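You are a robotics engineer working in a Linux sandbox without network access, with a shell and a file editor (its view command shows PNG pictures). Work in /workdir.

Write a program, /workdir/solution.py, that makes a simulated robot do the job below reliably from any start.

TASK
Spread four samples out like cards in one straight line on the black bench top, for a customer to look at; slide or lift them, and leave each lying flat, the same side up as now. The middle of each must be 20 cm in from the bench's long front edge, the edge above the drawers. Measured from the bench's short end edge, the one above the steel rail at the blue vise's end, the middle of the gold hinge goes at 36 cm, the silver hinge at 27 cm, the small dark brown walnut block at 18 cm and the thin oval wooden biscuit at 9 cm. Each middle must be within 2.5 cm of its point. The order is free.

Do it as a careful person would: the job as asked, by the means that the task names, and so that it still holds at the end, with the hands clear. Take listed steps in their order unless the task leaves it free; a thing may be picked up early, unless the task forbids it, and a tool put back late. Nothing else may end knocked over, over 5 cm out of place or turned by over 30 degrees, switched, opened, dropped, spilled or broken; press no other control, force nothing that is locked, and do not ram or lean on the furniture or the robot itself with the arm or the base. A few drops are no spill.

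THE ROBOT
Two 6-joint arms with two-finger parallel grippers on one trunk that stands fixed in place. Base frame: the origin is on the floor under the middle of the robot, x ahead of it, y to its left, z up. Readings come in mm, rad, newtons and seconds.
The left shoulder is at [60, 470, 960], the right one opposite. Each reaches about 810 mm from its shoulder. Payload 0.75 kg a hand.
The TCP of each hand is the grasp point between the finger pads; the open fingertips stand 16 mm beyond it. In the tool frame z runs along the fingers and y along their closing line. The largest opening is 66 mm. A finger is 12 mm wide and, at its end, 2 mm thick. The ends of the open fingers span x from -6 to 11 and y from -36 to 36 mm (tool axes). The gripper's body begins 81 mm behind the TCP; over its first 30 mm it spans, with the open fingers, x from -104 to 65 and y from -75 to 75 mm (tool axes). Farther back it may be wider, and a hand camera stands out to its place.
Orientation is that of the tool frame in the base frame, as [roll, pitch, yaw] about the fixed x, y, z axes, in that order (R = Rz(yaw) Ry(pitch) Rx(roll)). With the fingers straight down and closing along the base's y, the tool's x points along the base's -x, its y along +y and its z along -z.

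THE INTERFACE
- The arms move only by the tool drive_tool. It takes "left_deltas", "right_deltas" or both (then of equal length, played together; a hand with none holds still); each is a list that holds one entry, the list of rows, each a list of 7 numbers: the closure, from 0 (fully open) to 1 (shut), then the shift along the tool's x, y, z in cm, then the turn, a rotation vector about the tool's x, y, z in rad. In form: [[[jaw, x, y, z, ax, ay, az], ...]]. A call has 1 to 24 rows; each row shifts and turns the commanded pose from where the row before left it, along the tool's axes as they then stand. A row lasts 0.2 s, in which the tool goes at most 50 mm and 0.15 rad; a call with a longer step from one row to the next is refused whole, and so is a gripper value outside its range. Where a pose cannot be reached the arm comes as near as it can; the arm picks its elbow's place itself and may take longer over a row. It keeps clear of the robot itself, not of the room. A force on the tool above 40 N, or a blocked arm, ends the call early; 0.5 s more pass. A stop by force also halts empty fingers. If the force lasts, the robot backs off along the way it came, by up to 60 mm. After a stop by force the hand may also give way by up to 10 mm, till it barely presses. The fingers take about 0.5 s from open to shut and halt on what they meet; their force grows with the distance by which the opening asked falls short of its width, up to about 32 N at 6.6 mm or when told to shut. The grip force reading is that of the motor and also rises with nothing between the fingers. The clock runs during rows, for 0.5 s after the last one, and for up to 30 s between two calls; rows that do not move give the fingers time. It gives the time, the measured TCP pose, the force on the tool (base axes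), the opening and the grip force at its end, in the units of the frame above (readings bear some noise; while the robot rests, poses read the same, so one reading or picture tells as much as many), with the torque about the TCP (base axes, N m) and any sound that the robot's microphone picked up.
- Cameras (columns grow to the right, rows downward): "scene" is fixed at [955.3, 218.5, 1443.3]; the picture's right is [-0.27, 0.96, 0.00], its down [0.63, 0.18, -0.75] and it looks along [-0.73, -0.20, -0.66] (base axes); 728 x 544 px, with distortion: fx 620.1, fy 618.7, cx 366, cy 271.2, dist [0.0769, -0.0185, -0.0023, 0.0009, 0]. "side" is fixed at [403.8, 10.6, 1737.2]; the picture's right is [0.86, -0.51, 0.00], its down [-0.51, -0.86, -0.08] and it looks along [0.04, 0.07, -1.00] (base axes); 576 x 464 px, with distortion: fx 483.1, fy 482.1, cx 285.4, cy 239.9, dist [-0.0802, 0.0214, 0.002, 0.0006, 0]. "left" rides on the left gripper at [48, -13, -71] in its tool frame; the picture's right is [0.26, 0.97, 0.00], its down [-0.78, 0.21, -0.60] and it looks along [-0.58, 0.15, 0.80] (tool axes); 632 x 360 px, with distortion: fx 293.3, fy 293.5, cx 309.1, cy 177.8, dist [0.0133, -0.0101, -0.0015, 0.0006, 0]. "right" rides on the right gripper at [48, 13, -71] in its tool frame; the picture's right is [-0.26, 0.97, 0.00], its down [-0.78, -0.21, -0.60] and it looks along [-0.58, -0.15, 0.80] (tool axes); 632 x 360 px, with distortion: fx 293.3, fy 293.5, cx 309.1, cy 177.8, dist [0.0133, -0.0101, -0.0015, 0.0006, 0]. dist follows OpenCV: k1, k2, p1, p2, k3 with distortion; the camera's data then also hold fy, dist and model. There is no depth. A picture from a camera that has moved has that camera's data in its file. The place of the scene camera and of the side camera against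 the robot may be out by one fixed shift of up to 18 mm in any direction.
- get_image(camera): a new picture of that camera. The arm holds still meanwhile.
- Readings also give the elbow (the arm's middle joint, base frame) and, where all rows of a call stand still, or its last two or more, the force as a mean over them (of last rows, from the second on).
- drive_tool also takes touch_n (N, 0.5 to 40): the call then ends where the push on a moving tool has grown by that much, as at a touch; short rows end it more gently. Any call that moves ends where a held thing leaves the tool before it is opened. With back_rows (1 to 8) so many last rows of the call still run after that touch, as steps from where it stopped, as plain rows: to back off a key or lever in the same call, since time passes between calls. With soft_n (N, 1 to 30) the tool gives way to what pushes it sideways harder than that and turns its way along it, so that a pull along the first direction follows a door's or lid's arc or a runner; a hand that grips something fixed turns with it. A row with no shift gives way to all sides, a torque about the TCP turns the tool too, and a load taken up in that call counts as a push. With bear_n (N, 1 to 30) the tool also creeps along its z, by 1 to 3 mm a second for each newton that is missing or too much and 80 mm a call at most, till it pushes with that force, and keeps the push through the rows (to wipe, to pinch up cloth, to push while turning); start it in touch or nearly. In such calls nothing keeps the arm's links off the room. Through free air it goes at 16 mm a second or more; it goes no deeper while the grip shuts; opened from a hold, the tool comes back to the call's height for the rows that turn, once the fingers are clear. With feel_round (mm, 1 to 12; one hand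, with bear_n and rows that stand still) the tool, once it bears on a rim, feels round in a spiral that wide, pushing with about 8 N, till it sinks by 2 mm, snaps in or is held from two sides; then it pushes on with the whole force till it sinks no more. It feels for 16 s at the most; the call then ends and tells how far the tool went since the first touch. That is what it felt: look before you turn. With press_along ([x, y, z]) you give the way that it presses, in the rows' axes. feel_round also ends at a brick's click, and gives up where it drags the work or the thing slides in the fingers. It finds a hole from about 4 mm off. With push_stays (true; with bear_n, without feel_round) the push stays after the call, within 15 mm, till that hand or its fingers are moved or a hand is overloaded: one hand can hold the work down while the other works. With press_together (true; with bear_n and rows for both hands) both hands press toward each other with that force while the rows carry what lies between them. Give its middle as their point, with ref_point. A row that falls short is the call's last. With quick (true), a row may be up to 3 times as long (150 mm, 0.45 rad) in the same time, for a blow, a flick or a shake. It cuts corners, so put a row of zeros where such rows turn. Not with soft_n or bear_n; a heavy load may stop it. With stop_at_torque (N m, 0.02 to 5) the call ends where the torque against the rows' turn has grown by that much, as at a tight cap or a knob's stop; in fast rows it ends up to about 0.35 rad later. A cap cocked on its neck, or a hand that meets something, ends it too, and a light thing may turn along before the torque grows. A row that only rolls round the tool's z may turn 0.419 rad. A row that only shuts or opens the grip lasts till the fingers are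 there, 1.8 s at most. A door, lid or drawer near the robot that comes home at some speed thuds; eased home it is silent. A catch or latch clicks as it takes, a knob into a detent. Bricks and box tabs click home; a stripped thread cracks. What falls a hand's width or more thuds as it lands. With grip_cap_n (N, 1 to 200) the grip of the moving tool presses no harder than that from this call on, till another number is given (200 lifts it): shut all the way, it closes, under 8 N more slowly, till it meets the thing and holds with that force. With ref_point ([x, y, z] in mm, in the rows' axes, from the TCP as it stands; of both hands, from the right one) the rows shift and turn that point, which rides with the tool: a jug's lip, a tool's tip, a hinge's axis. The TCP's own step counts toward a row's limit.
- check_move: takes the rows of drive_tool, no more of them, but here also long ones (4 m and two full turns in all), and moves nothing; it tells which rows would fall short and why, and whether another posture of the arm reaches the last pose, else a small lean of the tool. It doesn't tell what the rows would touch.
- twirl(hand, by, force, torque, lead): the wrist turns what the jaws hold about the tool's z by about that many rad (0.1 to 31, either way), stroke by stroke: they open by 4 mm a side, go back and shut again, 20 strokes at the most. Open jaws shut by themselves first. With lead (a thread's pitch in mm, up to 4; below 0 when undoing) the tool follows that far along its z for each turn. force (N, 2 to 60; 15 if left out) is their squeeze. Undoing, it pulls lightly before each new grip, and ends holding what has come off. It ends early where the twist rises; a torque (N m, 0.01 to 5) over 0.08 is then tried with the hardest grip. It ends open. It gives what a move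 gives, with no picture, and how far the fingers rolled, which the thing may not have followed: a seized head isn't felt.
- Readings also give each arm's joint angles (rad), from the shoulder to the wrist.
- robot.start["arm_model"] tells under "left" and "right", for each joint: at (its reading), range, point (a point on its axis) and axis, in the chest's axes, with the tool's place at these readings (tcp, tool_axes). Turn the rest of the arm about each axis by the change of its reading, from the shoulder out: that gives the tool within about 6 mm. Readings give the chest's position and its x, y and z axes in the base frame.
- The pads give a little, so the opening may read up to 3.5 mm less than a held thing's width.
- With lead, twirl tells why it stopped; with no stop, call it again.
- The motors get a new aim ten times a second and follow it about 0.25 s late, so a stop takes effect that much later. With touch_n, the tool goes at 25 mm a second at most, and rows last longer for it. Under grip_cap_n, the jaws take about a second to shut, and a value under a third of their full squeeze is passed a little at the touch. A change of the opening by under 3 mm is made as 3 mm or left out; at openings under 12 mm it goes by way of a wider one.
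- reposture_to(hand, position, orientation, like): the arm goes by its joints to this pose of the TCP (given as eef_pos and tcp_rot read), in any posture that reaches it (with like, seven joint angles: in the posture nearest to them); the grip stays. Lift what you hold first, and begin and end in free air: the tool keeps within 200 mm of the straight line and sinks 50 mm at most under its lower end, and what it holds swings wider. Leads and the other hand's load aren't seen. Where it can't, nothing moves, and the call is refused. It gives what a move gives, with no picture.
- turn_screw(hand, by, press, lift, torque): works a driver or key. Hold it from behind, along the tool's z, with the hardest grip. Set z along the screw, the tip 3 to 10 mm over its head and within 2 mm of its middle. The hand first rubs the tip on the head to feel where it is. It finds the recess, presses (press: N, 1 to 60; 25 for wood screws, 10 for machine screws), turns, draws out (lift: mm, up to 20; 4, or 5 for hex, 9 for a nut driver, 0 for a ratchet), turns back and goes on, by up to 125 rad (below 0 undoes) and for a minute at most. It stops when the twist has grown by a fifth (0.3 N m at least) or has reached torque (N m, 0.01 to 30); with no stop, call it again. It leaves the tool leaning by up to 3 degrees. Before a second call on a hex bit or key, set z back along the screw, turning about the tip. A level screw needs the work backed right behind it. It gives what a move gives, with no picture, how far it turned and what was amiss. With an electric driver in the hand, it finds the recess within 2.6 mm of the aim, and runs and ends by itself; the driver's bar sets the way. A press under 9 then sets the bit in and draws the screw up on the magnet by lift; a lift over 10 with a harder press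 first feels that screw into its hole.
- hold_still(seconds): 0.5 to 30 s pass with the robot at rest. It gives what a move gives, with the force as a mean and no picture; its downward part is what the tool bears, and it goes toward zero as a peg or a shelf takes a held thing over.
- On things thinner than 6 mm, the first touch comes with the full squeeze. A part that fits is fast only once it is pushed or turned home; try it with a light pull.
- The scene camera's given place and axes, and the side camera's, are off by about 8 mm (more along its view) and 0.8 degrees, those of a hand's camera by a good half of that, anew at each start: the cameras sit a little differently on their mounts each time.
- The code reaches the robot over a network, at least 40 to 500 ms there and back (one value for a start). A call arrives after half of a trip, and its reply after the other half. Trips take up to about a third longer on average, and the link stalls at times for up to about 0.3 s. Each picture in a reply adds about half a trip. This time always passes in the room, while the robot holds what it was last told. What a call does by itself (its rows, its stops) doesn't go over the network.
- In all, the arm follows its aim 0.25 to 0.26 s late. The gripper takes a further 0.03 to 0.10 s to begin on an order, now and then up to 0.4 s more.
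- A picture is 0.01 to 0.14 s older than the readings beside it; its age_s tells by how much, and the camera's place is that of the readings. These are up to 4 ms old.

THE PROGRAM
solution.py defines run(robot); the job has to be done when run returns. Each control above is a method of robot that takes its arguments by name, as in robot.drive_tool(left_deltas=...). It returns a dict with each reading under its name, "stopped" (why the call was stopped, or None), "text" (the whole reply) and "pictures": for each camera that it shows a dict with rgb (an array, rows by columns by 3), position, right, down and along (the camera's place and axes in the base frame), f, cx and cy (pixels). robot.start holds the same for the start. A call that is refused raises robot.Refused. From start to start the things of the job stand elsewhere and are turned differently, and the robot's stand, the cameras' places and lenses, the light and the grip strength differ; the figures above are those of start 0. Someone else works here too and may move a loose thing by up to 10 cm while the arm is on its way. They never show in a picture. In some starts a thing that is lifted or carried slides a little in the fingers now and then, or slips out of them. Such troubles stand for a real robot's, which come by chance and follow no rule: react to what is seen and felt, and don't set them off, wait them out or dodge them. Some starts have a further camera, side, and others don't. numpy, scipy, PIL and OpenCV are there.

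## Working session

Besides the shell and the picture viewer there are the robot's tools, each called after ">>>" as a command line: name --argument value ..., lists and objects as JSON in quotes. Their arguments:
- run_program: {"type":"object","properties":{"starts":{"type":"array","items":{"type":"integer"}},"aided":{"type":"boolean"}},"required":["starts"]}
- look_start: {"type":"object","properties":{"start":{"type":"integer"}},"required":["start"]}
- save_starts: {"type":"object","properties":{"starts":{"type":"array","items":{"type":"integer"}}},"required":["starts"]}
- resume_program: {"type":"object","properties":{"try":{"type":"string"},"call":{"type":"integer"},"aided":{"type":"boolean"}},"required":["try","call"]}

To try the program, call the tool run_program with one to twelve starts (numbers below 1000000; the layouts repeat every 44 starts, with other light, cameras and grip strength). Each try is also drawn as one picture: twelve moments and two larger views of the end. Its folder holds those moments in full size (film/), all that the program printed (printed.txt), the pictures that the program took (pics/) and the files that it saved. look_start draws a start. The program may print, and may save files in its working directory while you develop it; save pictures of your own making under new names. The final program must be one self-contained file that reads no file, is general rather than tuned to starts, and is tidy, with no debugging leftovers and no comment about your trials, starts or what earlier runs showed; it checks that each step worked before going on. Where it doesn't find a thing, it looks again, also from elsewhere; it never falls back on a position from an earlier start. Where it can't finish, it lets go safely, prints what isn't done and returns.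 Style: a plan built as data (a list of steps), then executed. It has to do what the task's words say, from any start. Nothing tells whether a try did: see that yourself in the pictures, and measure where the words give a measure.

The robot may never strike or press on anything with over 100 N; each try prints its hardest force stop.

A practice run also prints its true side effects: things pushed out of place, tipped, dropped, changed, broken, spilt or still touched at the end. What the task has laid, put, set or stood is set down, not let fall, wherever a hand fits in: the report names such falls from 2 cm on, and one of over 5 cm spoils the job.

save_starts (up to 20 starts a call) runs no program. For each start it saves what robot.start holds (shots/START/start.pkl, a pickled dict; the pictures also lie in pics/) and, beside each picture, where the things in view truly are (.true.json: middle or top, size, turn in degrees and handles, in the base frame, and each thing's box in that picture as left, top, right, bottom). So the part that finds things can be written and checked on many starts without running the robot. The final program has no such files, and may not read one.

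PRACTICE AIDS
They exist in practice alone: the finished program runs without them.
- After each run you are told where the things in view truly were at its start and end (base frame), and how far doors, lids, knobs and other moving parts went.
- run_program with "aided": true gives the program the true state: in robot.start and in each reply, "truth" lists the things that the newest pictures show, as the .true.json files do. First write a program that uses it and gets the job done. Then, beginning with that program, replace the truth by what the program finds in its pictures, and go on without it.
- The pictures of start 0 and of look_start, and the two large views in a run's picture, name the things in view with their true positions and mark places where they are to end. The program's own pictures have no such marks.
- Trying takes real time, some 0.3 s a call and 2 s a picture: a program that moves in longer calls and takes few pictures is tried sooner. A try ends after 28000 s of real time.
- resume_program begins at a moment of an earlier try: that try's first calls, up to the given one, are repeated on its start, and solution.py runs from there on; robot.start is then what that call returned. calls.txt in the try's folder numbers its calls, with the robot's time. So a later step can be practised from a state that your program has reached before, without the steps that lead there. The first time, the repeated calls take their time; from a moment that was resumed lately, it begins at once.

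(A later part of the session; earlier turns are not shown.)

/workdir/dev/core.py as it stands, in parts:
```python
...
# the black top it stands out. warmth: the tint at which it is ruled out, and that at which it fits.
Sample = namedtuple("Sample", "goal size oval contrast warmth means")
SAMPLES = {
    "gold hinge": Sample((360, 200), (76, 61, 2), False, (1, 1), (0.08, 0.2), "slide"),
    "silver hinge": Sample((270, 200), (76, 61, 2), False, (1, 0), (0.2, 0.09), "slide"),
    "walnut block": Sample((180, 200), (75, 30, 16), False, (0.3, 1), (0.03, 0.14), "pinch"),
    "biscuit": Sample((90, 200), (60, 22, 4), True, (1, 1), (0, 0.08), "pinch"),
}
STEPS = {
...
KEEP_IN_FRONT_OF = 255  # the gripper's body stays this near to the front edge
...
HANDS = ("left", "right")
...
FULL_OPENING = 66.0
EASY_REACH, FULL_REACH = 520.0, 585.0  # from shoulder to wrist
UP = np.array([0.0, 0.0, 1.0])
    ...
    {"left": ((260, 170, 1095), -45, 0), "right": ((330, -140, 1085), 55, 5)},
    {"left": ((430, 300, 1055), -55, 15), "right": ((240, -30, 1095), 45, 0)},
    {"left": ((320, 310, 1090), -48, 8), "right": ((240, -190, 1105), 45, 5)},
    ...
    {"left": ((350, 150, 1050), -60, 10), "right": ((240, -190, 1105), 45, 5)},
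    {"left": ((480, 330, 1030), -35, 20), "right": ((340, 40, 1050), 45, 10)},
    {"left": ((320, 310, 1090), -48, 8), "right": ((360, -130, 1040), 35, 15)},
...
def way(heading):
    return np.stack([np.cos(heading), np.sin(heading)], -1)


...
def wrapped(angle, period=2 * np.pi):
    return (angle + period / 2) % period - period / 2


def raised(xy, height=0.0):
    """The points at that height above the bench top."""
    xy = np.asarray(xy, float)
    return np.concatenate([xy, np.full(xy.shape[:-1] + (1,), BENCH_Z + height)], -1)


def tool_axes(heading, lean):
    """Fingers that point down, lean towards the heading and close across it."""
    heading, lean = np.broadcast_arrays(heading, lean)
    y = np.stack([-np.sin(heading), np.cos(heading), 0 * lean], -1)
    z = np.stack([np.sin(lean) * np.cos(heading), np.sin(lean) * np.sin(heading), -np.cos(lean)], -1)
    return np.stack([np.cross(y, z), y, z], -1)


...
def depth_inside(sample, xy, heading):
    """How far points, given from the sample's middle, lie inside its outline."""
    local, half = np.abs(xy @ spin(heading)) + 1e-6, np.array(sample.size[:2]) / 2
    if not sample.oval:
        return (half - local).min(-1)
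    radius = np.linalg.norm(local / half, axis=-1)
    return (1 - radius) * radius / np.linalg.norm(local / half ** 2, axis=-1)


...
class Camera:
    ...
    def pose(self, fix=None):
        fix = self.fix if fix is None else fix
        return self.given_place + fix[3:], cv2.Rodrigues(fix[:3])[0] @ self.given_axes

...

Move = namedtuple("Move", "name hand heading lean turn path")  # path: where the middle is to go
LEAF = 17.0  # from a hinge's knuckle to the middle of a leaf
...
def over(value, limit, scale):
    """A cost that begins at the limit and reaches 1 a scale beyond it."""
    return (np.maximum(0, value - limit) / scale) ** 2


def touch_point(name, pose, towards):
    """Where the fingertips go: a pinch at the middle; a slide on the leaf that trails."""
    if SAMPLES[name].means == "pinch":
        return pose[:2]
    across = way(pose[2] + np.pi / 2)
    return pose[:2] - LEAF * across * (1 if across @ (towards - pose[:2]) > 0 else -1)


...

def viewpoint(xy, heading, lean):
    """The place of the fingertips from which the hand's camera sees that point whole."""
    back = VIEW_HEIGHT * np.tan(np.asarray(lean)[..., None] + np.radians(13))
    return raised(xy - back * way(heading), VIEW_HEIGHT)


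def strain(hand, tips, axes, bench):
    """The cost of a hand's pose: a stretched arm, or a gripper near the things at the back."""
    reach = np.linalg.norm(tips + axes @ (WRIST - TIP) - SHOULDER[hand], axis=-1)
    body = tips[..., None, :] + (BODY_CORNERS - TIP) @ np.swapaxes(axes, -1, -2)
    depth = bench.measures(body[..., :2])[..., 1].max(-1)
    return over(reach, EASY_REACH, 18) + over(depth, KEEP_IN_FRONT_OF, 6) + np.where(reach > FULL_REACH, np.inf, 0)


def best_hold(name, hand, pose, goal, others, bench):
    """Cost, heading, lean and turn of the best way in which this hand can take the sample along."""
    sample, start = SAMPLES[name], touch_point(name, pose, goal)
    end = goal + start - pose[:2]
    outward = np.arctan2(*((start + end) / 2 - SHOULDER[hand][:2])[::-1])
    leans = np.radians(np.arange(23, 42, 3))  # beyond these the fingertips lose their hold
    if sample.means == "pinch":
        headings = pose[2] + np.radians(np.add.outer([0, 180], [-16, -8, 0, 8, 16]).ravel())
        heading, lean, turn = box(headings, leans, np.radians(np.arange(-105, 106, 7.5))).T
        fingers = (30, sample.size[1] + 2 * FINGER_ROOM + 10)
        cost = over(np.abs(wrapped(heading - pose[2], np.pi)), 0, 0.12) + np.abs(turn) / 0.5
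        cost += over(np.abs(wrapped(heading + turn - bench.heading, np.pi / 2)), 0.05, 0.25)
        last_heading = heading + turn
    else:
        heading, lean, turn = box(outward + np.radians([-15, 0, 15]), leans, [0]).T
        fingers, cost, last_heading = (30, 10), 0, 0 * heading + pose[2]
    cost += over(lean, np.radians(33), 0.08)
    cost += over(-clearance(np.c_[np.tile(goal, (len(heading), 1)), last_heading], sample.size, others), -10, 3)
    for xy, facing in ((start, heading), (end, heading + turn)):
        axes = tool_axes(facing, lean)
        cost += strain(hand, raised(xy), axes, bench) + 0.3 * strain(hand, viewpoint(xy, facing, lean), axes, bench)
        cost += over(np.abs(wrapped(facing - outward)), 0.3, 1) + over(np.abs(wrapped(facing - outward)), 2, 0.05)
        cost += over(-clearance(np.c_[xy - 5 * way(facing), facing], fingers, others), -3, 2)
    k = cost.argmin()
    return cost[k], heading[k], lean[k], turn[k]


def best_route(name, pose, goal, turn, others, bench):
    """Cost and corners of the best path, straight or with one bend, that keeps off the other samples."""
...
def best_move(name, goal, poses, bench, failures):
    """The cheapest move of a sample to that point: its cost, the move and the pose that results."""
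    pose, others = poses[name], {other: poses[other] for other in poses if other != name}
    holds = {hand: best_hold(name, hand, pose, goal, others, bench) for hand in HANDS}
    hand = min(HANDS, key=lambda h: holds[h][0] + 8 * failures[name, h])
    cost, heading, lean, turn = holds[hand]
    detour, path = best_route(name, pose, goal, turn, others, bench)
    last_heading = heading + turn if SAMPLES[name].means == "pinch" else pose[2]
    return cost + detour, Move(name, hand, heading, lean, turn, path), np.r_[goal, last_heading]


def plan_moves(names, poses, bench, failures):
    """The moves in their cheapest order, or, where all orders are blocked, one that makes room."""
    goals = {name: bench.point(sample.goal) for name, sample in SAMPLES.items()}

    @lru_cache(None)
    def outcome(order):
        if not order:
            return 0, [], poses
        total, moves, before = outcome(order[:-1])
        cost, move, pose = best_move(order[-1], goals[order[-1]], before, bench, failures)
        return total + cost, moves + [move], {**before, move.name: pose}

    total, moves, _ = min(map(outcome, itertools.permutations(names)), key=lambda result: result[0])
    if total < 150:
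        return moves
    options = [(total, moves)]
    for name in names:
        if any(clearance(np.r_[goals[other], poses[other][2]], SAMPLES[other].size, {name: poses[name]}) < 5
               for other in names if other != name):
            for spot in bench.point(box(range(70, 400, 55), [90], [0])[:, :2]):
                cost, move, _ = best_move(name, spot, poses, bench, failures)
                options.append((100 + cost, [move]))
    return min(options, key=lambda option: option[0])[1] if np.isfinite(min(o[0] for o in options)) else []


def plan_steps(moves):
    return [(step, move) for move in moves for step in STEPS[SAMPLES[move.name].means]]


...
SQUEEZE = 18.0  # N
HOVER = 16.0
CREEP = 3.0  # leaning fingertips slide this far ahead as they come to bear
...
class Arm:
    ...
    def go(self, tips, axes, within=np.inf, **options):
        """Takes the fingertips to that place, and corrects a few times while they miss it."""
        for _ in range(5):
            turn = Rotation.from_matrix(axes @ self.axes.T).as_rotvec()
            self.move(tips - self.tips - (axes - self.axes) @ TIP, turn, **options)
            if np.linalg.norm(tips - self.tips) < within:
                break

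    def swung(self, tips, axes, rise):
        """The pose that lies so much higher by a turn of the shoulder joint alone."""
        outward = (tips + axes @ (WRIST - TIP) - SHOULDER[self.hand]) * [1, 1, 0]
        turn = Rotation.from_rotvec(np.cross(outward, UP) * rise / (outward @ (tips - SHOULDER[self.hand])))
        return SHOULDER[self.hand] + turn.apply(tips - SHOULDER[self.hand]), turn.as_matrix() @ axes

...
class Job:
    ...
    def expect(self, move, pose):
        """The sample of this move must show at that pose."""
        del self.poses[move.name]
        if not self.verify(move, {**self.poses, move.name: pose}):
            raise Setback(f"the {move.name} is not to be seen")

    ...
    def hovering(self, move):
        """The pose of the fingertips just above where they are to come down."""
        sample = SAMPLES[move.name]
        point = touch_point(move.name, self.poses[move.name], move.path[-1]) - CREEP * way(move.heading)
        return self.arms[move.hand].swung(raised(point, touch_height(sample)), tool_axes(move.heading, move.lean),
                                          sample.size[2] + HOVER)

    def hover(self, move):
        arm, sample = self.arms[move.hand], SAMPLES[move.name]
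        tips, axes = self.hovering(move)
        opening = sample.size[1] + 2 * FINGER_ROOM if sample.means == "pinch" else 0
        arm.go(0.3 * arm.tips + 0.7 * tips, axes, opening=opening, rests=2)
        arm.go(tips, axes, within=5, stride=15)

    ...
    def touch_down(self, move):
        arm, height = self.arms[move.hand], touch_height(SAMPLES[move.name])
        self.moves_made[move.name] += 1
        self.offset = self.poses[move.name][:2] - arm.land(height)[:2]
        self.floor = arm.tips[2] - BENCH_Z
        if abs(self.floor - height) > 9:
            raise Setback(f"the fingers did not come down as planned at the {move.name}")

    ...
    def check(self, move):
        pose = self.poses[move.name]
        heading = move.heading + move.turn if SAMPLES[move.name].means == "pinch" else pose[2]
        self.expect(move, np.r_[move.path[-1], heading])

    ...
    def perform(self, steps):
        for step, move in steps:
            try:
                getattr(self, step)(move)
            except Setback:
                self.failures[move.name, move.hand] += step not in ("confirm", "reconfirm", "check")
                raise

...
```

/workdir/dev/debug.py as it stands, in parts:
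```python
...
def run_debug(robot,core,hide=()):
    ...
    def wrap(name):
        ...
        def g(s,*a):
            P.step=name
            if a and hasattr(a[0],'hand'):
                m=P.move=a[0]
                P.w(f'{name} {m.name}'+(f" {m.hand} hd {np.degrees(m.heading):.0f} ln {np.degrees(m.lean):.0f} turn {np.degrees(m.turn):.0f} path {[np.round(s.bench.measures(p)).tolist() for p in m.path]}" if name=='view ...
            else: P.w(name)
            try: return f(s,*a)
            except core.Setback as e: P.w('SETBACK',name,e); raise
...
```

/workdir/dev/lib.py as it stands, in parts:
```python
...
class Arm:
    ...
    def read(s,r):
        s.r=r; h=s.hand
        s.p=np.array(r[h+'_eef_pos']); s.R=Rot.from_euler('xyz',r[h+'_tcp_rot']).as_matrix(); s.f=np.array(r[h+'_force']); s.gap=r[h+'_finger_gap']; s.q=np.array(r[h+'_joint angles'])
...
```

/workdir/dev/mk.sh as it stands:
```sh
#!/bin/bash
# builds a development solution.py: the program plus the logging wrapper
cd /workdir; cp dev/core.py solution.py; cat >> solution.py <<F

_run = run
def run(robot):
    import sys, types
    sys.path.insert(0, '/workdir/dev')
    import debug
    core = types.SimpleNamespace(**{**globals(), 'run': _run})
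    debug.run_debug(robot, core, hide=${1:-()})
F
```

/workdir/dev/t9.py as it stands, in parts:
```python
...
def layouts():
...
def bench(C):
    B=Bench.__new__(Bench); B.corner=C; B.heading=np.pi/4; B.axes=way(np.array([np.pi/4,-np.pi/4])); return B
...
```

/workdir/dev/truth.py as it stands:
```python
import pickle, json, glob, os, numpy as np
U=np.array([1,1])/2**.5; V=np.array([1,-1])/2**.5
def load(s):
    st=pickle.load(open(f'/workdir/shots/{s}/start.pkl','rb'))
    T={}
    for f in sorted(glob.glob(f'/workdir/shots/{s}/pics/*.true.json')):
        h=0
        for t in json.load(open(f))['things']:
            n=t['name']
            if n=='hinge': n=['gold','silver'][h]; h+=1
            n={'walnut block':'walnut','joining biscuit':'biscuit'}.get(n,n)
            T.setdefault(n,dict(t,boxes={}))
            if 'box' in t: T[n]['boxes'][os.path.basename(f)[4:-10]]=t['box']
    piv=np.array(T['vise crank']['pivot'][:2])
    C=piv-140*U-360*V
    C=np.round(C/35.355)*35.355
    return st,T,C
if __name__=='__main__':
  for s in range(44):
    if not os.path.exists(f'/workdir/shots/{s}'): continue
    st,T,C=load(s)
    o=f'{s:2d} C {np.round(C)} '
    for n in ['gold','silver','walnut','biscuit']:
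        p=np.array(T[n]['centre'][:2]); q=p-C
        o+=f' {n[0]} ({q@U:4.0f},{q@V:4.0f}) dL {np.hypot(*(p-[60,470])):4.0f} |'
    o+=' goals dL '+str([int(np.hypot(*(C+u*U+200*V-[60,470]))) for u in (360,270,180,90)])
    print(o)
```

```bash
cd /workdir && python - <<'E'
import re
s=open('dev/core.py').read()
def rep(a,b,n=1):
    global s
    assert s.count(a)==n,(a,s.count(a)); s=s.replace(a,b)
rep('''Sample = namedtuple("Sample", "goal size oval contrast warmth means")
SAMPLES = {
    "gold hinge": Sample((360, 200), (76, 61, 2), False, (1, 1), (0.08, 0.2), "slide"),
    "silver hinge": Sample((270, 200), (76, 61, 2), False, (1, 0), (0.2, 0.09), "slide"),
    "walnut block": Sample((180, 200), (75, 30, 16), False, (0.3, 1), (0.03, 0.14), "pinch"),
    "biscuit": Sample((90, 200), (60, 22, 4), True, (1, 1), (0, 0.08), "pinch"),
}''','''Sample = namedtuple("Sample", "goal size form contrast warmth")
SAMPLES = {
    "gold hinge": Sample((360, 200), (76, 61, 2), "hinge", (1, 1), (0.08, 0.2)),
    "silver hinge": Sample((270, 200), (76, 61, 2), "hinge", (1, 0), (0.2, 0.09)),
    "walnut block": Sample((180, 200), (75, 30, 16), "block", (0.3, 1), (0.03, 0.14)),
    "biscuit": Sample((90, 200), (60, 22, 4), "oval", (1, 1), (0, 0.08)),
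}''')
rep('if not sample.oval:','if sample.form != "oval":')
rep('EASY_REACH, FULL_REACH = 520.0, 585.0  # from shoulder to wrist','EASY_REACH, HARD_REACH, FULL_REACH = 520.0, 575.0, 595.0  # from shoulder to wrist')
rep('"right": ((240, -30, 1095), 45, 0)}','"right": ((250, -60, 1080), 50, 10)}')
rep('"right": ((340, 40, 1050), 45, 10)}','"right": ((320, -20, 1035), 55, 24)}')
rep('Move = namedtuple("Move", "name hand heading lean turn path")  # path: where the middle is to go',
'''# touch: from the sample's middle to the fingertips. path: where the middle is to go.
Move = namedtuple("Move", "name hand means touch heading lean turn path")''')
a=s.index('def touch_point('); b=s.index('def viewpoint(')
s=s[:a]+'''def holds(name, pose, goal):
    """Ways to take a sample along: the means, the touch, and a cost that grows the less sure it is."""
    if SAMPLES[name].form != "hinge":
        return [("pinch", np.zeros(2), 0), ("slide", np.zeros(2), 25)]
    along, across = way(pose[2]), way(pose[2] + np.pi / 2)
    return [("slide", LEAF * leaf + aside * along, abs(aside) / 2 + 5 * (leaf @ (goal - pose[:2]) > 0))
            for leaf in (across, -across) for aside in (0, 22, -22)]


def touch_height(move):
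    return 0 if move.means == "pinch" else SAMPLES[move.name].size[2]


def last_pose(move, pose):
    """The pose in which the move leaves a sample that had this one."""
    return np.r_[move.path[-1], move.heading + move.turn if move.means == "pinch" else pose[2]]


'''+s[b:]
rep('''    return over(reach, EASY_REACH, 18) + over(depth, KEEP_IN_FRONT_OF, 6) + np.where(reach > FULL_REACH, np.inf, 0)
''','''    cost = over(reach, EASY_REACH, 18) + over(reach, HARD_REACH, 3) + over(depth, KEEP_IN_FRONT_OF, 6)
    return np.where(reach > FULL_REACH, np.inf, cost)
''')
rep('''def best_hold(name, hand, pose, goal, others, bench):
    """Cost, heading, lean and turn of the best way in which this hand can take the sample along."""
    sample, start = SAMPLES[name], touch_point(name, pose, goal)
    end = goal + start - pose[:2]
''','''def best_stance(name, hand, means, touch, pose, goal, others, bench):
    """Cost, heading, lean and turn of the best stance of the hand for that hold."""
    sample, start, end = SAMPLES[name], pose[:2] + touch, goal + touch
''')
rep('''    if sample.means == "pinch":
        headings''','''    if means == "pinch":
        headings''')
a=s.index('    holds = {hand: best_hold('); b=s.index('def plan_moves(')
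s=s[:a]+'''    options = []
    for hand, (means, touch, risk) in itertools.product(HANDS, holds(name, pose, goal)):
        cost, *stance = best_stance(name, hand, means, touch, pose, goal, others, bench)
        options.append((cost + risk + 8 * failures[name, hand, means], Move(name, hand, means, touch, *stance, [])))
    cost, move = min(options, key=lambda option: option[0])
    detour, path = best_route(name, pose, goal, move.turn, others, bench)
    return cost + detour, move._replace(path=path)


'''+s[b:]
rep('"""The cheapest move of a sample to that point: its cost, the move and the pose that results."""','"""The cheapest move of a sample to that point, after its cost."""')
rep('''    goals = {name: bench.point(sample.goal) for name, sample in SAMPLES.items()}
''','''    goals = {name: bench.point(sample.goal) for name, sample in SAMPLES.items()}
    names = [name for name in names if np.isfinite(best_move(name, goals[name], poses, bench, failures)[0])]
''')
rep('''        cost, move, pose = best_move(order[-1], goals[order[-1]], before, bench, failures)
        return total + cost, moves + [move], {**before, move.name: pose}''','''        cost, move = best_move(order[-1], goals[order[-1]], before, bench, failures)
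        return total + cost, moves + [move], {**before, move.name: last_pose(move, before[move.name])}''')
rep('cost, move, _ = best_move(name, spot','cost, move = best_move(name, spot')
rep('''    return min(options, key=lambda option: option[0])[1] if np.isfinite(min(o[0] for o in options)) else []''','''    return min(options, key=lambda option: option[0])[1]''')
rep('STEPS[SAMPLES[move.name].means]','STEPS[move.means]')
rep('''        sample = SAMPLES[move.name]
        point = touch_point(move.name, self.poses[move.name], move.path[-1]) - CREEP * way(move.heading)
        return self.arms[move.hand].swung(raised(point, touch_height(sample)), tool_axes(move.heading, move.lean),
                                          sample.size[2] + HOVER)
''','''        point = raised(self.poses[move.name][:2] + move.touch - CREEP * way(move.heading), touch_height(move))
        rise = SAMPLES[move.name].size[2] - touch_height(move) + HOVER
        return self.arms[move.hand].swung(point, tool_axes(move.heading, move.lean), rise)
''')
rep('if sample.means == "pinch" else 0','if move.means == "pinch" else 0')
rep('touch_height(SAMPLES[move.name])','touch_height(move)')
rep('''        pose = self.poses[move.name]
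        heading = move.heading + move.turn if SAMPLES[move.name].means == "pinch" else pose[2]
        self.expect(move, np.r_[move.path[-1], heading])''','''        self.expect(move, last_pose(move, self.poses[move.name]))''')
rep('self.failures[move.name, move.hand] +=','self.failures[move.name, move.hand, move.means] +=')
rep('HOVER = 16.0','HOVER = 17.0')
open('dev/core.py','w').write(s)
E
sed -i "s/{m.hand} hd/{m.hand} {m.means} {np.round(m.touch)} hd/" dev/debug.py
cat > dev/t4.py <<'E'
import sys,time; sys.path.insert(0,'/workdir/dev')
from t9 import *
for s,(C,poses) in enumerate(layouts()):
    B=bench(C); t=time.time(); M=plan_moves(list(N),poses,B,Counter()); t=time.time()-t; o=''
    for m in M:
        c,_=best_move(m.name,m.path[-1],poses,B,Counter()); p=poses[m.name]; sk=np.degrees(wrapped(m.heading-p[2],np.pi)); poses[m.name]=last_pose(m,p)
        o+=f"| {m.name[0]} {m.hand[0]} "+(f"s{sk:.0f} t{np.degrees(m.turn):.0f}" if m.means=='pinch' else f"SL{np.linalg.norm(m.touch):.0f}{'+' if m.touch@(m.path[-1]-p[:2])>0 else '-'}")+f" p{len(m.path)} c{c:.0f} "
    print(s,f'{t:.1f}',o)
E
export OMP_NUM_THREADS=1; python dev/t9.py & python dev/t4.py; wait
```

```text
gold hinge inf 0.000 >100 0.000 >40 0.002 [ 3.  9. 17.]
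    [ 75.   4. 365. 228.  72.]
    [ 24.   4. 332. 203.  23.]
    [ 19.   4. 461. 166.  51.]
    [ 15.  34. 439. 193.  54.]
    [ 15.   3. 258. 254.  35.]
    [ 12.  23. 404.  63.  52.]
silver hinge inf 0.000 >100 0.000 >40 0.000 [ 2.  9. 13.]
    [ 16.  10. 173. 244. -38.]
    [ 13.   4. 314.  46. -57.]
    [ 13.  10. 163. 242. -18.]
    [ 11.  23. 278. 104. -42.]
    [ 11.  35. 126.  83. -34.]
    [ 11.   6. 219. 156. -24.]
biscuit inf 0.000 >100 0.000 >40 0.006 [ 3.  9. 37.]
    [ 48.   4.  51. 220. -68.]
    [ 40.  37.  29. 264. -36.]
    [ 38.  29.  39. 257. -17.]
    [ 19.   4.  52. 195. -72.]
    [ 14.  35. 146.  59. -42.]
    [ 12.   2.  71. 135. -57.]
walnut block inf 0.000 >100 0.000 >40 0.021 [ 6. 17. 51.]
    [ 67.  30.  91. 267.  52.]
    [ 64.  30. 168. 267.  63.]
    [ 54.  30. 111. 260.  53.]
    [ 46.  30.  54. 253.  49.]
    [ 37.  30.  51. 246.  17.]
    [ 29.  30.  76. 233.  58.]
0 2.2 | g l SL17- p1 c2 | s l SL17- p1 c2 | w l s8 t75 p1 c8 | b l s0 t0 p1 c3 
1 2.2 | g l SL17- p1 c1 | s l SL17- p2 c3 | w l s0 t82 p1 c7 | b l s0 t0 p1 c4 
2 2.3 | g l SL17- p1 c8 | s l SL17- p1 c10 | b r s0 t15 p1 c6 | w r s0 t-22 p1 c5 
3 2.3 | g l SL17- p1 c1 | s l SL17- p1 c2 | b l s0 t0 p1 c4 | w l s0 t82 p1 c7 
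4 2.3 | g l SL17- p1 c11 | s l SL17- p1 c11 | w r s0 t-15 p1 c10 | b l s0 t0 p1 c11 
5 2.4 | g l SL17- p1 c2 | s l SL17- p1 c2 | w l s8 t75 p1 c8 | b l s0 t0 p1 c3 
6 2.5 | g l SL17- p1 c8 | s l SL17- p2 c10 | b r s8 t7 p1 c9 | w r s0 t-22 p1 c5 
7 2.5 | g l SL17- p1 c8 | b r s16 t0 p1 c11 | s l SL17- p1 c10 | w r s0 t-22 p1 c5 
8 2.4 | g l SL17- p1 c2 | s l SL17- p1 c2 | w r s0 t-15 p1 c10 | b l s0 t0 p1 c2 
9 2.3 | g l SL17- p1 c4 | s l SL17- p1 c3 | b l s0 t0 p1 c2 | w l s-8 t-75 p1 c8 
10 2.4 | g l SL17- p1 c4 | s l SL17- p1 c3 | b l s0 t0 p1 c1 | w l s-8 t-75 p1 c8 
11 2.3 | g l SL17- p1 c3 | s l SL17- p1 c2 | b l s0 t0 p1 c2 | w l s8 t75 p1 c8 
12 2.3 | g l SL17- p1 c1 | b l s0 t0 p1 c1 | w l s-8 t-75 p1 c8 | s l SL17- p1 c1 
13 2.3 | g l SL17- p1 c2 | s l SL17- p1 c2 | b l s0 t0 p1 c2 | w l s0 t82 p1 c7 
14 2.3 | g l SL17- p1 c3 | s l SL17- p2 c3 | b l s0 t0 p1 c3 | w r s0 t-15 p1 c13 
15 2.2 | g l SL17- p1 c1 | s l SL17- p1 c2 | b l s0 t0 p1 c3 | w r s0 t-22 p1 c6 
16 2.2 | g l SL17- p1 c2 | s l SL17- p1 c2 | b l s0 t0 p1 c3 | w l s8 t75 p1 c8 
17 2.3 | g l SL17- p1 c1 | s l SL17- p1 c1 | w l s16 t68 p1 c11 | b l s0 t0 p1 c2 
18 2.2 | g l SL17- p1 c1 | s l SL17- p1 c1 | b l s0 t0 p1 c1 | w l s0 t82 p1 c6 
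19 2.3 | g l SL17- p1 c3 | s l SL17- p1 c2 | w l s0 t82 p1 c7 | b l s0 t0 p1 c3 
20 2.5 | b l s0 t0 p1 c2 | w l s-16 t-68 p1 c13 | g l SL17- p1 c4 | s l SL17- p1 c3 
21 2.4 | s l SL17- p1 c2 | w r s0 t-22 p1 c5 | g l SL17- p1 c1 | b l s0 t0 p1 c3 
22 2.3 | g l SL17- p1 c2 | s l SL17- p1 c2 | b l s0 t0 p1 c2 | w l s8 t75 p1 c8 
23 2.3 | g l SL17- p1 c11 | s l SL17- p1 c10 | w r s0 t-15 p1 c9 | b r s-8 t-105 p1 c11 
24 2.3 | g l SL17- p1 c2 | s l SL17- p1 c2 | b l s0 t0 p1 c4 | w r s0 t-22 p1 c6 
25 2.3 | g l SL17- p1 c1 | s l SL17- p1 c2 | w r s0 t-22 p1 c5 | b l s0 t0 p1 c3 
26 2.3 | s l SL17- p1 c2 | b l s0 t0 p1 c4 | w r s0 t-22 p1 c5 | g l SL17- p1 c1 
27 2.3 | g l SL17- p1 c3 | s l SL17- p1 c2 | w l s8 t75 p1 c7 | b l s0 t0 p1 c2 
28 2.2 | g l SL17- p1 c4 | s l SL17- p2 c4 | b l s0 t0 p1 c2 | w l s-8 t-75 p1 c7 
29 2.2 | g l SL17- p1 c1 | s l SL17- p1 c1 | w l SL0- p1 c26 | b l s0 t0 p1 c1 
30 2.3 | g l SL17- p1 c1 | s l SL17- p1 c1 | w r s-8 t-7 p1 c14 | b l s0 t0 p1 c2 
31 2.2 | g l SL17- p2 c9 | s l SL17- p1 c9 | b r s8 t7 p1 c7 | w r s0 t-22 p1 c5 
32 2.2 | g l SL17- p1 c2 | s l SL17- p1 c2 | w r s0 t-15 p1 c13 | b l s0 t0 p1 c3 
33 2.1 | s l SL17- p2 c3 | g l SL17- p1 c1 | w r s0 t-22 p1 c5 | b l s0 t0 p1 c3 
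34 2.2 | g l SL17- p1 c4 | w l SL0- p1 c27 | s l SL17- p1 c3 | b l s0 t0 p1 c2 
35 2.3 | g l SL17- p1 c8 | s l SL17- p1 c10 | w r s-8 t-15 p1 c6 | b r s8 t7 p1 c10 
36 2.5 | g l SL17- p1 c1 | s l SL17- p2 c2 | w l s8 t75 p1 c7 | b l s0 t0 p1 c2 
37 2.5 | g l SL17- p1 c2 | s l SL17- p1 c2 | w r s0 t-22 p1 c5 | b r s0 t15 p1 c6 
38 2.5 | g l SL17- p1 c1 | s l SL17- p1 c2 | b l s0 t0 p1 c3 | w r s0 t-22 p1 c6 
39 2.5 | g l SL17- p1 c2 | s l SL17- p1 c2 | w r s0 t-22 p1 c5 | b l s0 t0 p1 c4 
```

```bash
cd /workdir && bash dev/mk.sh "('side',)" && sed -i 's/return \[("pinch", np.zeros(2), 0), ("slide", np.zeros(2), 25)\]/return [("pinch", np.zeros(2), 25), ("slide", np.zeros(2), 0)]/' solution.py && grep -n '"slide", np.zeros' solution.py
```

```text
502:        return [("pinch", np.zeros(2), 25), ("slide", np.zeros(2), 0)]
```

>>> run_program --starts '[29,34,4,30]' --aided true

```text
start 29: the program ran to its end; ended at 216 s after 168 calls; force stops 0; side effects: none; picture: runs/012_start29/film.png
truly, at the start (base frame, mm): hinge middle [510.0, 172.0, 863.0], turned -45.0 degrees; side bench front strip top [795.0, 478.0, 860.0], turned -45.0 degrees; hinge middle [418.0, 134.0, 863.0], turned 45.0 degrees; walnut block middle [434.0, -7.0, 868.0], turned -45.0 degrees; joining biscuit middle [353.0, -32.0, 862.0], turned -45.0 degrees; vise crank middle [544.0, -63.0, 955.0], turned to 3960.0 degrees (shut 0.0, open 6750.0); vise jaw middle [603.0, -122.0, 972.0], slid to 44.0 (shut 0.0, open 75.0); pine block middle [658.0, 78.0, 892.0], turned -42.0 degrees; shop rag middle [447.0, -263.0, 685.0], its own corners [[343.0, -171.0, 616.0], [529.0, -365.0, 616.0], [546.0, -343.0, 618.0], [360.0, -167.0, 619.0]], 13% lying open; glue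 tray middle [742.0, -7.0, 866.0], turned -45.0 degrees
truly, at the end (base frame, mm): hinge middle [622.0, 172.0, 863.0], turned -45.0 degrees; side bench front strip top [795.0, 478.0, 860.0], turned -45.0 degrees; hinge middle [555.0, 128.0, 863.0], turned 45.0 degrees; walnut block middle [482.0, 52.0, 868.0], turned -44.0 degrees; joining biscuit middle [408.0, -15.0, 862.0], turned -54.0 degrees; vise crank middle [544.0, -63.0, 955.0], turned to 3960.0 degrees (shut 0.0, open 6750.0); vise jaw middle [603.0, -122.0, 972.0], slid to 44.0 (shut 0.0, open 75.0); pine block middle [658.0, 78.0, 892.0], turned -42.0 degrees
truly, parts that move: vise crank turns from 0 (shut) to 6750 (open) degrees: 3960 at the start, 3960 to 3960 on the way, 3960 at the end; vise jaw slides from 0 (shut) to 75 (open) mm: 44 at the start, 44 to 44 on the way, 44 at the end; right top drawer slides from 0 (shut) to 420 (open) mm: 0 at the start, 0 to 0 on the way, 0 at the end
the walnut block does not lie as expected (8 mm off); planning anew
the biscuit does not lie as expected (46 mm off); planning anew
the biscuit does not lie as expected (17 mm off); planning anew
the biscuit does not lie as expected (13 mm off); planning anew
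done: the gold hinge lies 6 mm from its point
done: the silver hinge lies 4 mm from its point
done: the walnut block lies 4 mm from its point
done: the biscuit lies 13 mm from its point

start 34: the program ran to its end; ended at 164 s after 135 calls; force stops 0; side effects: none; picture: runs/012_start34/film.png
truly, at the start (base frame, mm): hinge middle [640.0, 244.0, 863.0], turned -45.0 degrees; side bench front strip top [866.0, 478.0, 860.0], turned -45.0 degrees; hinge middle [524.0, 228.0, 863.0], turned 45.0 degrees; walnut block middle [464.0, 26.0, 868.0], turned -45.0 degrees; joining biscuit middle [322.0, 62.0, 862.0], turned -45.0 degrees; vise crank middle [614.0, -63.0, 955.0], turned to 3960.0 degrees (shut 0.0, open 6750.0); vise jaw middle [674.0, -122.0, 972.0], slid to 44.0 (shut 0.0, open 75.0); shop rag middle [518.0, -263.0, 685.0], its own corners [[414.0, -171.0, 616.0], [599.0, -365.0, 616.0], [616.0, -343.0, 618.0], [431.0, -167.0, 619.0]], 13% lying open; pine block middle [728.0, 78.0, 892.0], turned -42.0 degrees
truly, at the end (base frame, mm): hinge middle [686.0, 175.0, 863.0], turned -45.0 degrees; side bench front strip top [866.0, 478.0, 860.0], turned -45.0 degrees; hinge middle [627.0, 129.0, 863.0], turned 44.0 degrees; walnut block middle [549.0, 52.0, 868.0], turned -43.0 degrees; joining biscuit middle [485.0, -9.0, 862.0], turned -43.0 degrees; vise crank middle [614.0, -63.0, 955.0], turned to 3960.0 degrees (shut 0.0, open 6750.0)
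truly, parts that move: vise crank turns from 0 (shut) to 6750 (open) degrees: 3960 at the start, 3960 to 3960 on the way, 3960 at the end; vise jaw slides from 0 (shut) to 75 (open) mm: 44 at the start, 44 to 44 on the way, 44 at the end; right top drawer slides from 0 (shut) to 420 (open) mm: 0 at the start, 0 to 0 on the way, 0 at the end; right middle drawer slides from 0 (shut) to 420 (open) mm: 0 at the start, 0 to 0 on the way, 0 at the end
the walnut block does not lie as expected (81 mm off); planning anew
the biscuit does not lie as expected (18 mm off); planning anew
done: the gold hinge lies 2 mm from its point
done: the silver hinge lies 2 mm from its point
done: the walnut block lies 4 mm from its point
done: the biscuit lies 4 mm from its point

start 4: the program ran to its end; ended at 238 s after 212 calls; force stops 0; side effects: none; picture: runs/012_start4/film.png
truly, at the start (base frame, mm): hinge middle [645.0, 160.0, 863.0], turned -45.0 degrees; side bench front strip top [866.0, 407.0, 860.0], turned -45.0 degrees; hinge middle [511.0, 128.0, 863.0], turned 45.0 degrees; walnut block middle [373.0, 29.0, 868.0], turned -45.0 degrees; joining biscuit middle [412.0, -64.0, 862.0], turned -45.0 degrees; vise crank middle [615.0, -133.0, 955.0], turned to 3960.0 degrees (shut 0.0, open 6750.0); vise jaw middle [674.0, -193.0, 972.0], slid to 44.0 (shut 0.0, open 75.0); pine block middle [728.0, 7.0, 892.0], turned -42.0 degrees
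truly, at the end (base frame, mm): hinge middle [695.0, 111.0, 863.0], turned -44.0 degrees; side bench front strip top [866.0, 407.0, 860.0], turned -45.0 degrees; hinge middle [627.0, 61.0, 863.0], turned 46.0 degrees; walnut block middle [550.0, -11.0, 868.0], turned -44.0 degrees; joining biscuit middle [424.0, -72.0, 862.0], turned -50.0 degrees; vise crank middle [615.0, -133.0, 955.0], turned to 3960.0 degrees (shut 0.0, open 6750.0)
truly, parts that move: vise crank turns from 0 (shut) to 6750 (open) degrees: 3960 at the start, 3960 to 3960 on the way, 3960 at the end; vise jaw slides from 0 (shut) to 75 (open) mm: 44 at the start, 44 to 44 on the way, 44 at the end; right top drawer slides from 0 (shut) to 420 (open) mm: 0 at the start, 0 to 0 on the way, 0 at the end
the biscuit does not lie as expected (77 mm off); planning anew
the biscuit does not lie as expected (76 mm off); planning anew
the biscuit does not lie as expected (73 mm off); planning anew
the biscuit does not lie as expected (73 mm off); planning anew
the biscuit does not lie as expected (71 mm off); planning anew
the biscuit does not lie as expected (68 mm off); planning anew
the biscuit does not lie as expected (68 mm off); planning anew
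done: the gold hinge lies 6 mm from its point
done: the silver hinge lies 0 mm from its point
done: the walnut block lies 4 mm from its point
NOT DONE: the biscuit lies 68 mm from its point

start 30: the program ran to its end; ended at 401 s after 343 calls; force stops 0; side effects: none; picture: runs/012_start30/film.png
truly, at the start (base frame, mm): hinge middle [557.0, 218.0, 863.0], turned -45.0 degrees; side bench front strip top [795.0, 477.0, 860.0], turned -45.0 degrees; hinge middle [456.0, 125.0, 863.0], turned 45.0 degrees; walnut block middle [431.0, 15.0, 868.0], turned -45.0 degrees; joining biscuit middle [257.0, 44.0, 862.0], turned -45.0 degrees; vise crank middle [544.0, -63.0, 955.0], turned to 3960.0 degrees (shut 0.0, open 6750.0); vise jaw middle [603.0, -122.0, 972.0], slid to 44.0 (shut 0.0, open 75.0); pine block middle [658.0, 78.0, 892.0], turned -42.0 degrees; shop rag middle [447.0, -263.0, 685.0], its own corners [[343.0, -171.0, 616.0], [528.0, -365.0, 616.0], [546.0, -343.0, 618.0], [360.0, -167.0, 619.0]], 13% lying open; glue tray middle [742.0, -7.0, 866.0], turned -45.0 degrees
truly, at the end (base frame, mm): hinge middle [620.0, 174.0, 863.0], turned -45.0 degrees; side bench front strip top [795.0, 477.0, 860.0], turned -45.0 degrees; hinge middle [559.0, 117.0, 863.0], turned 8.0 degrees; walnut block middle [479.0, 49.0, 868.0], turned -45.0 degrees; joining biscuit middle [275.0, 46.0, 862.0], turned -97.0 degrees; vise crank middle [544.0, -63.0, 955.0], turned to 3960.0 degrees (shut 0.0, open 6750.0); vise jaw middle [603.0, -122.0, 972.0], slid to 44.0 (shut 0.0, open 75.0); pine block middle [658.0, 78.0, 892.0], turned -42.0 degrees
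truly, parts that move: vise crank turns from 0 (shut) to 6750 (open) degrees: 3960 at the start, 3960 to 3960 on the way, 3960 at the end; vise jaw slides from 0 (shut) to 75 (open) mm: 44 at the start, 44 to 44 on the way, 44 at the end; right top drawer slides from 0 (shut) to 420 (open) mm: 0 at the start, 0 to 0 on the way, 0 at the end
the silver hinge does not lie as expected (71 mm off); planning anew
the walnut block does not lie as expected (8 mm off); planning anew
the biscuit is not to be seen; planning anew
the biscuit is not to be seen; planning anew
the biscuit is not to be seen; planning anew
the walnut block does not lie as expected (8 mm off); planning anew
the biscuit is not to be seen; planning anew
the biscuit is not to be seen; planning anew
the biscuit is not to be seen; planning anew
the biscuit is not to be seen; planning anew
done: the gold hinge lies 2 mm from its point
done: the silver hinge lies 4 mm from its point
done: the walnut block lies 8 mm from its point
NOT DONE: the biscuit lies 154 mm from its point
```

```bash
cd /workdir && grep -n "biscuit\|SEEN\|survey" runs/012_start30/trace.txt | sed -n 1,140p | cut -c1-200 | tail -100 | head -70; awk '/view biscuit/{c++} c==1' runs/012_start30/trace.txt | head -60 | cut -c1-200
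```

```text
95:confirm biscuit
96: SEEN[lerisc] b(12,48,-46)e(-1,-3) g(358,200,44)e(-3,-2) s(266,202,-80)e(-1,-2) w(172,202,44)e(-1,-1)
97:hover biscuit
100:reconfirm biscuit
101: SEEN[risc] g(358,200,44)e(-3,-2) s(266,202,-80)e(-1,-2) w(172,200,44)e(-1,-3)
102:touch_down biscuit
107:drag biscuit
109:withdraw biscuit
113:check biscuit
114: SEEN[lerisc] g(358,200,44)e(-3,-2) s(266,202,-80)e(-1,-2) w(172,202,44)e(-1,-1)
115:SETBACK check the biscuit is not to be seen
116:survey
123: SEEN[lerilerilerisc] b(28,60,-70)e(0,-3) g(358,200,44)e(-3,-2) s(266,202,-80)e(-1,-2) w(172,200,44)e(-1,-3)
124:view biscuit left slide [0. 0.] hd -72 ln 32 turn 0 path [[90.0, 200.0]]
126:confirm biscuit
127: SEEN[lerisc] b(28,60,-70)e(0,-3) g(358,200,44)e(-3,-2) s(266,204,-86)e(-1,-0) w(172,200,44)e(-1,-3)
128:hover biscuit
131:reconfirm biscuit
132: SEEN[risc] g(358,200,44)e(-3,-2) w(172,200,44)e(-1,-3) s(266,202,-80)e(-1,-2)
133:touch_down biscuit
138:drag biscuit
140:withdraw biscuit
144:check biscuit
145: SEEN[lerisc] g(358,200,44)e(-3,-2) s(266,202,-80)e(-1,-2) w(170,202,44)e(-3,-1)
146:SETBACK check the biscuit is not to be seen
147:survey
154: SEEN[lerilerilerisc] b(30,62,-80)e(1,-2) g(358,200,44)e(-3,-2) s(266,202,-86)e(-1,-2) w(172,200,44)e(-1,-3)
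155:view biscuit left slide [0. 0.] hd -72 ln 32 turn 0 path [[90.0, 200.0]]
157:confirm biscuit
158: SEEN[lerisc] b(28,62,-80)e(-1,-2) g(358,200,44)e(-3,-2) s(266,202,-80)e(-1,-2) w(172,202,44)e(-1,-1)
159:hover biscuit
162:reconfirm biscuit
163: SEEN[risc] g(358,200,44)e(-3,-2) w(172,200,44)e(-1,-3) s(266,202,-86)e(-1,-2)
164:touch_down biscuit
169:drag biscuit
171:withdraw biscuit
175:check biscuit
176: SEEN[lerisc] g(358,200,44)e(-3,-2) s(266,202,-80)e(-1,-2) w(170,202,44)e(-3,-1)
177:SETBACK check the biscuit is not to be seen
178:survey
185: SEEN[lerilerilerisc] b(30,60,-90)e(0,-2) g(358,200,44)e(-3,-2) s(266,202,-86)e(-1,-2) w(172,200,44)e(-1,-3)
189: SEEN[lerisc] g(358,200,44)e(-3,-2) s(266,202,-86)e(-1,-2) w(172,202,44)e(-1,-1)
194: SEEN[lerisc] g(358,200,44)e(-3,-2) s(264,202,-80)e(-3,-2)
208: SEEN[lerisc] g(358,200,44)e(-3,-2) s(266,202,-80)e(-1,-2) w(172,202,44)e(-1,-2)
210:view biscuit left slide [0. 0.] hd -72 ln 32 turn 0 path [[90.0, 200.0]]
212:confirm biscuit
213: SEEN[lerisc] b(30,60,-90)e(0,-2) g(358,200,44)e(-3,-2) s(266,202,-80)e(-1,-2) w(172,202,44)e(-1,-2)
214:hover biscuit
217:reconfirm biscuit
218: SEEN[risc] g(358,200,44)e(-3,-2) w(172,202,44)e(-1,-2) s(266,202,-80)e(-1,-2)
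219:touch_down biscuit
224:drag biscuit
226:withdraw biscuit
230:check biscuit
231: SEEN[lerisc] g(358,200,44)e(-3,-2) s(266,202,-80)e(-1,-2) w(170,202,44)e(-3,-2)
232:SETBACK check the biscuit is not to be seen
233:survey
240: SEEN[lerilerilerisc] b(28,58,-101)e(-1,-2) g(358,200,44)e(-3,-2) s(266,202,-80)e(-1,-2) w(172,202,44)e(-1,-2)
241:view biscuit left slide [0. 0.] hd -72 ln 32 turn 0 path [[90.0, 200.0]]
243:confirm biscuit
244: SEEN[lerisc] b(28,58,-101)e(-1,-2) g(358,200,44)e(-3,-2) s(266,202,-80)e(-1,-2) w(172,202,44)e(-1,-2)
245:hover biscuit
248:reconfirm biscuit
249: SEEN[risc] g(358,200,44)e(-3,-2) w(172,202,44)e(-1,-2) s(266,202,-86)e(-1,-2)
250:touch_down biscuit
255:drag biscuit
257:withdraw biscuit
261:check biscuit
262: SEEN[lerisc] g(358,200,44)e(-3,-2) s(266,202,-80)e(-1,-2) w(172,202,44)e(-1,-2)
263:SETBACK check the biscuit is not to be seen
view biscuit left slide [0. 0.] hd -73 ln 32 turn 0 path [[90.0, 200.0]]
  #92 t111 l d(-135,-166,-6) tip(61.0,-27.3,98.2) hd -73.1 ln 32.6 lvl 1.1 F 15 gap 65.9 gf 0.1
confirm biscuit
 SEEN[lerisc] b(12,48,-46)e(-1,-3) g(358,200,44)e(-3,-2) s(266,202,-80)e(-1,-2) w(172,202,44)e(-1,-1)
hover biscuit
  #96 t115 l d(-34,54,-52) tip(26.4,16.2,50.0) hd -72.7 ln 34.5 lvl 0.8 F 14 gap 0.0 gf 26.0 | T(12.8,50.6,2,-45)
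  #97 t116 l d(-14,32,-29) tip(12.1,49.7,18.2) hd -73.7 ln 34.0 lvl 0.5 F 14 gap 0.0 gf 25.4 | T(12.8,50.6,2,-45)
reconfirm biscuit
 SEEN[risc] g(358,200,44)e(-3,-2) s(266,202,-80)e(-1,-2) w(172,200,44)e(-1,-3)
touch_down biscuit
  #101 t120 l d(1,-2,-14) tip(12.2,49.6,9.0) hd -73.7 ln 33.0 lvl 0.4 F 14 gap 0.0 gf 25.8 | T(12.8,50.6,2,-45)
  #102 t121 l d(0,-1,-5) tip(12.0,51.1,8.8) hd -73.2 ln 33.1 lvl 0.2 F 19 gap 0.0 gf 25.8 | T(12.8,50.6,2,-45)
  #103 t122 l d(0,-1,-5) tip(11.7,52.6,8.7) hd -73.1 ln 33.3 lvl 0.2 F 21 gap 0.0 gf 25.3 | T(12.8,50.6,2,-45)
  #104 t124 l d(0,0,0) B tip(11.8,53.0,8.8) hd -73.4 ln 32.9 lvl 0.4 F 13 gap 0.0 gf 26.0 | T(13.5,51.3,2,-45)
drag biscuit
  #105 t128 l d(77,152,-0) B tip(83.4,198.4,4.1) hd -73.7 ln 31.6 lvl -0.4 F 25 gap 0.0 gf 25.8 | T(27.7,62.6,2,-69)
withdraw biscuit
  #106 t130 l d(-0,2,44) tip(87.0,201.5,19.5) hd -73.6 ln 32.8 lvl 0.5 F 10 gap 0.0 gf 25.2 | T(27.7,62.6,2,-69)
  #107 t131 l d(-0,1,29) tip(87.4,205.5,45.8) hd -73.6 ln 35.0 lvl 1.6 F 9 gap 0.0 gf 26.5 | T(27.7,62.6,2,-69)
  #108 t132 l d(45,-82,48) tip(133.5,127.4,102.2) hd -72.8 ln 33.9 lvl 0.8 F 18 gap 65.9 gf 0.1 | T(27.7,62.6,2,-69)
check biscuit
 SEEN[lerisc] g(358,200,44)e(-3,-2) s(266,202,-80)e(-1,-2) w(172,202,44)e(-1,-1)
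SETBACK check the biscuit is not to be seen
survey
  #112 t136 l d(-76,-90,164) tip(100.1,-43.7,234.8) hd -46.2 ln 2.4 lvl -2.0 F 9 gap 65.9 gf 0.1
  #113 t138 r d(101,18,-21) tip(-72.0,231.4,226.8) hd 54.9 ln 5.0 lvl 0.1 F 21 gap 65.9 gf 0.1
  #116 t140 l d(207,52,-31) tip(309.2,-14.2,210.2) hd -53.8 ln 17.0 lvl 0.2 F 5 gap 65.9 gf 0.0
  #117 t142 r d(8,-114,-6) tip(-66.7,119.9,220.9) hd 50.3 ln 9.6 lvl 0.0 F 22 gap 65.9 gf 0.1
  #120 t144 l d(-73,-75,26) tip(245.5,-95.5,223.9) hd -48.7 ln 7.4 lvl -0.9 F 15 gap 65.9 gf 0.1
  #121 t145 r d(-103,78,29) tip(-163.4,198.9,237.5) hd 45.0 ln 4.8 lvl -0.2 F 16 gap 65.9 gf 0.0
 SEEN[lerilerilerisc] b(28,60,-70)e(0,-3) g(358,200,44)e(-3,-2) s(266,202,-80)e(-1,-2) w(172,200,44)e(-1,-3)
```

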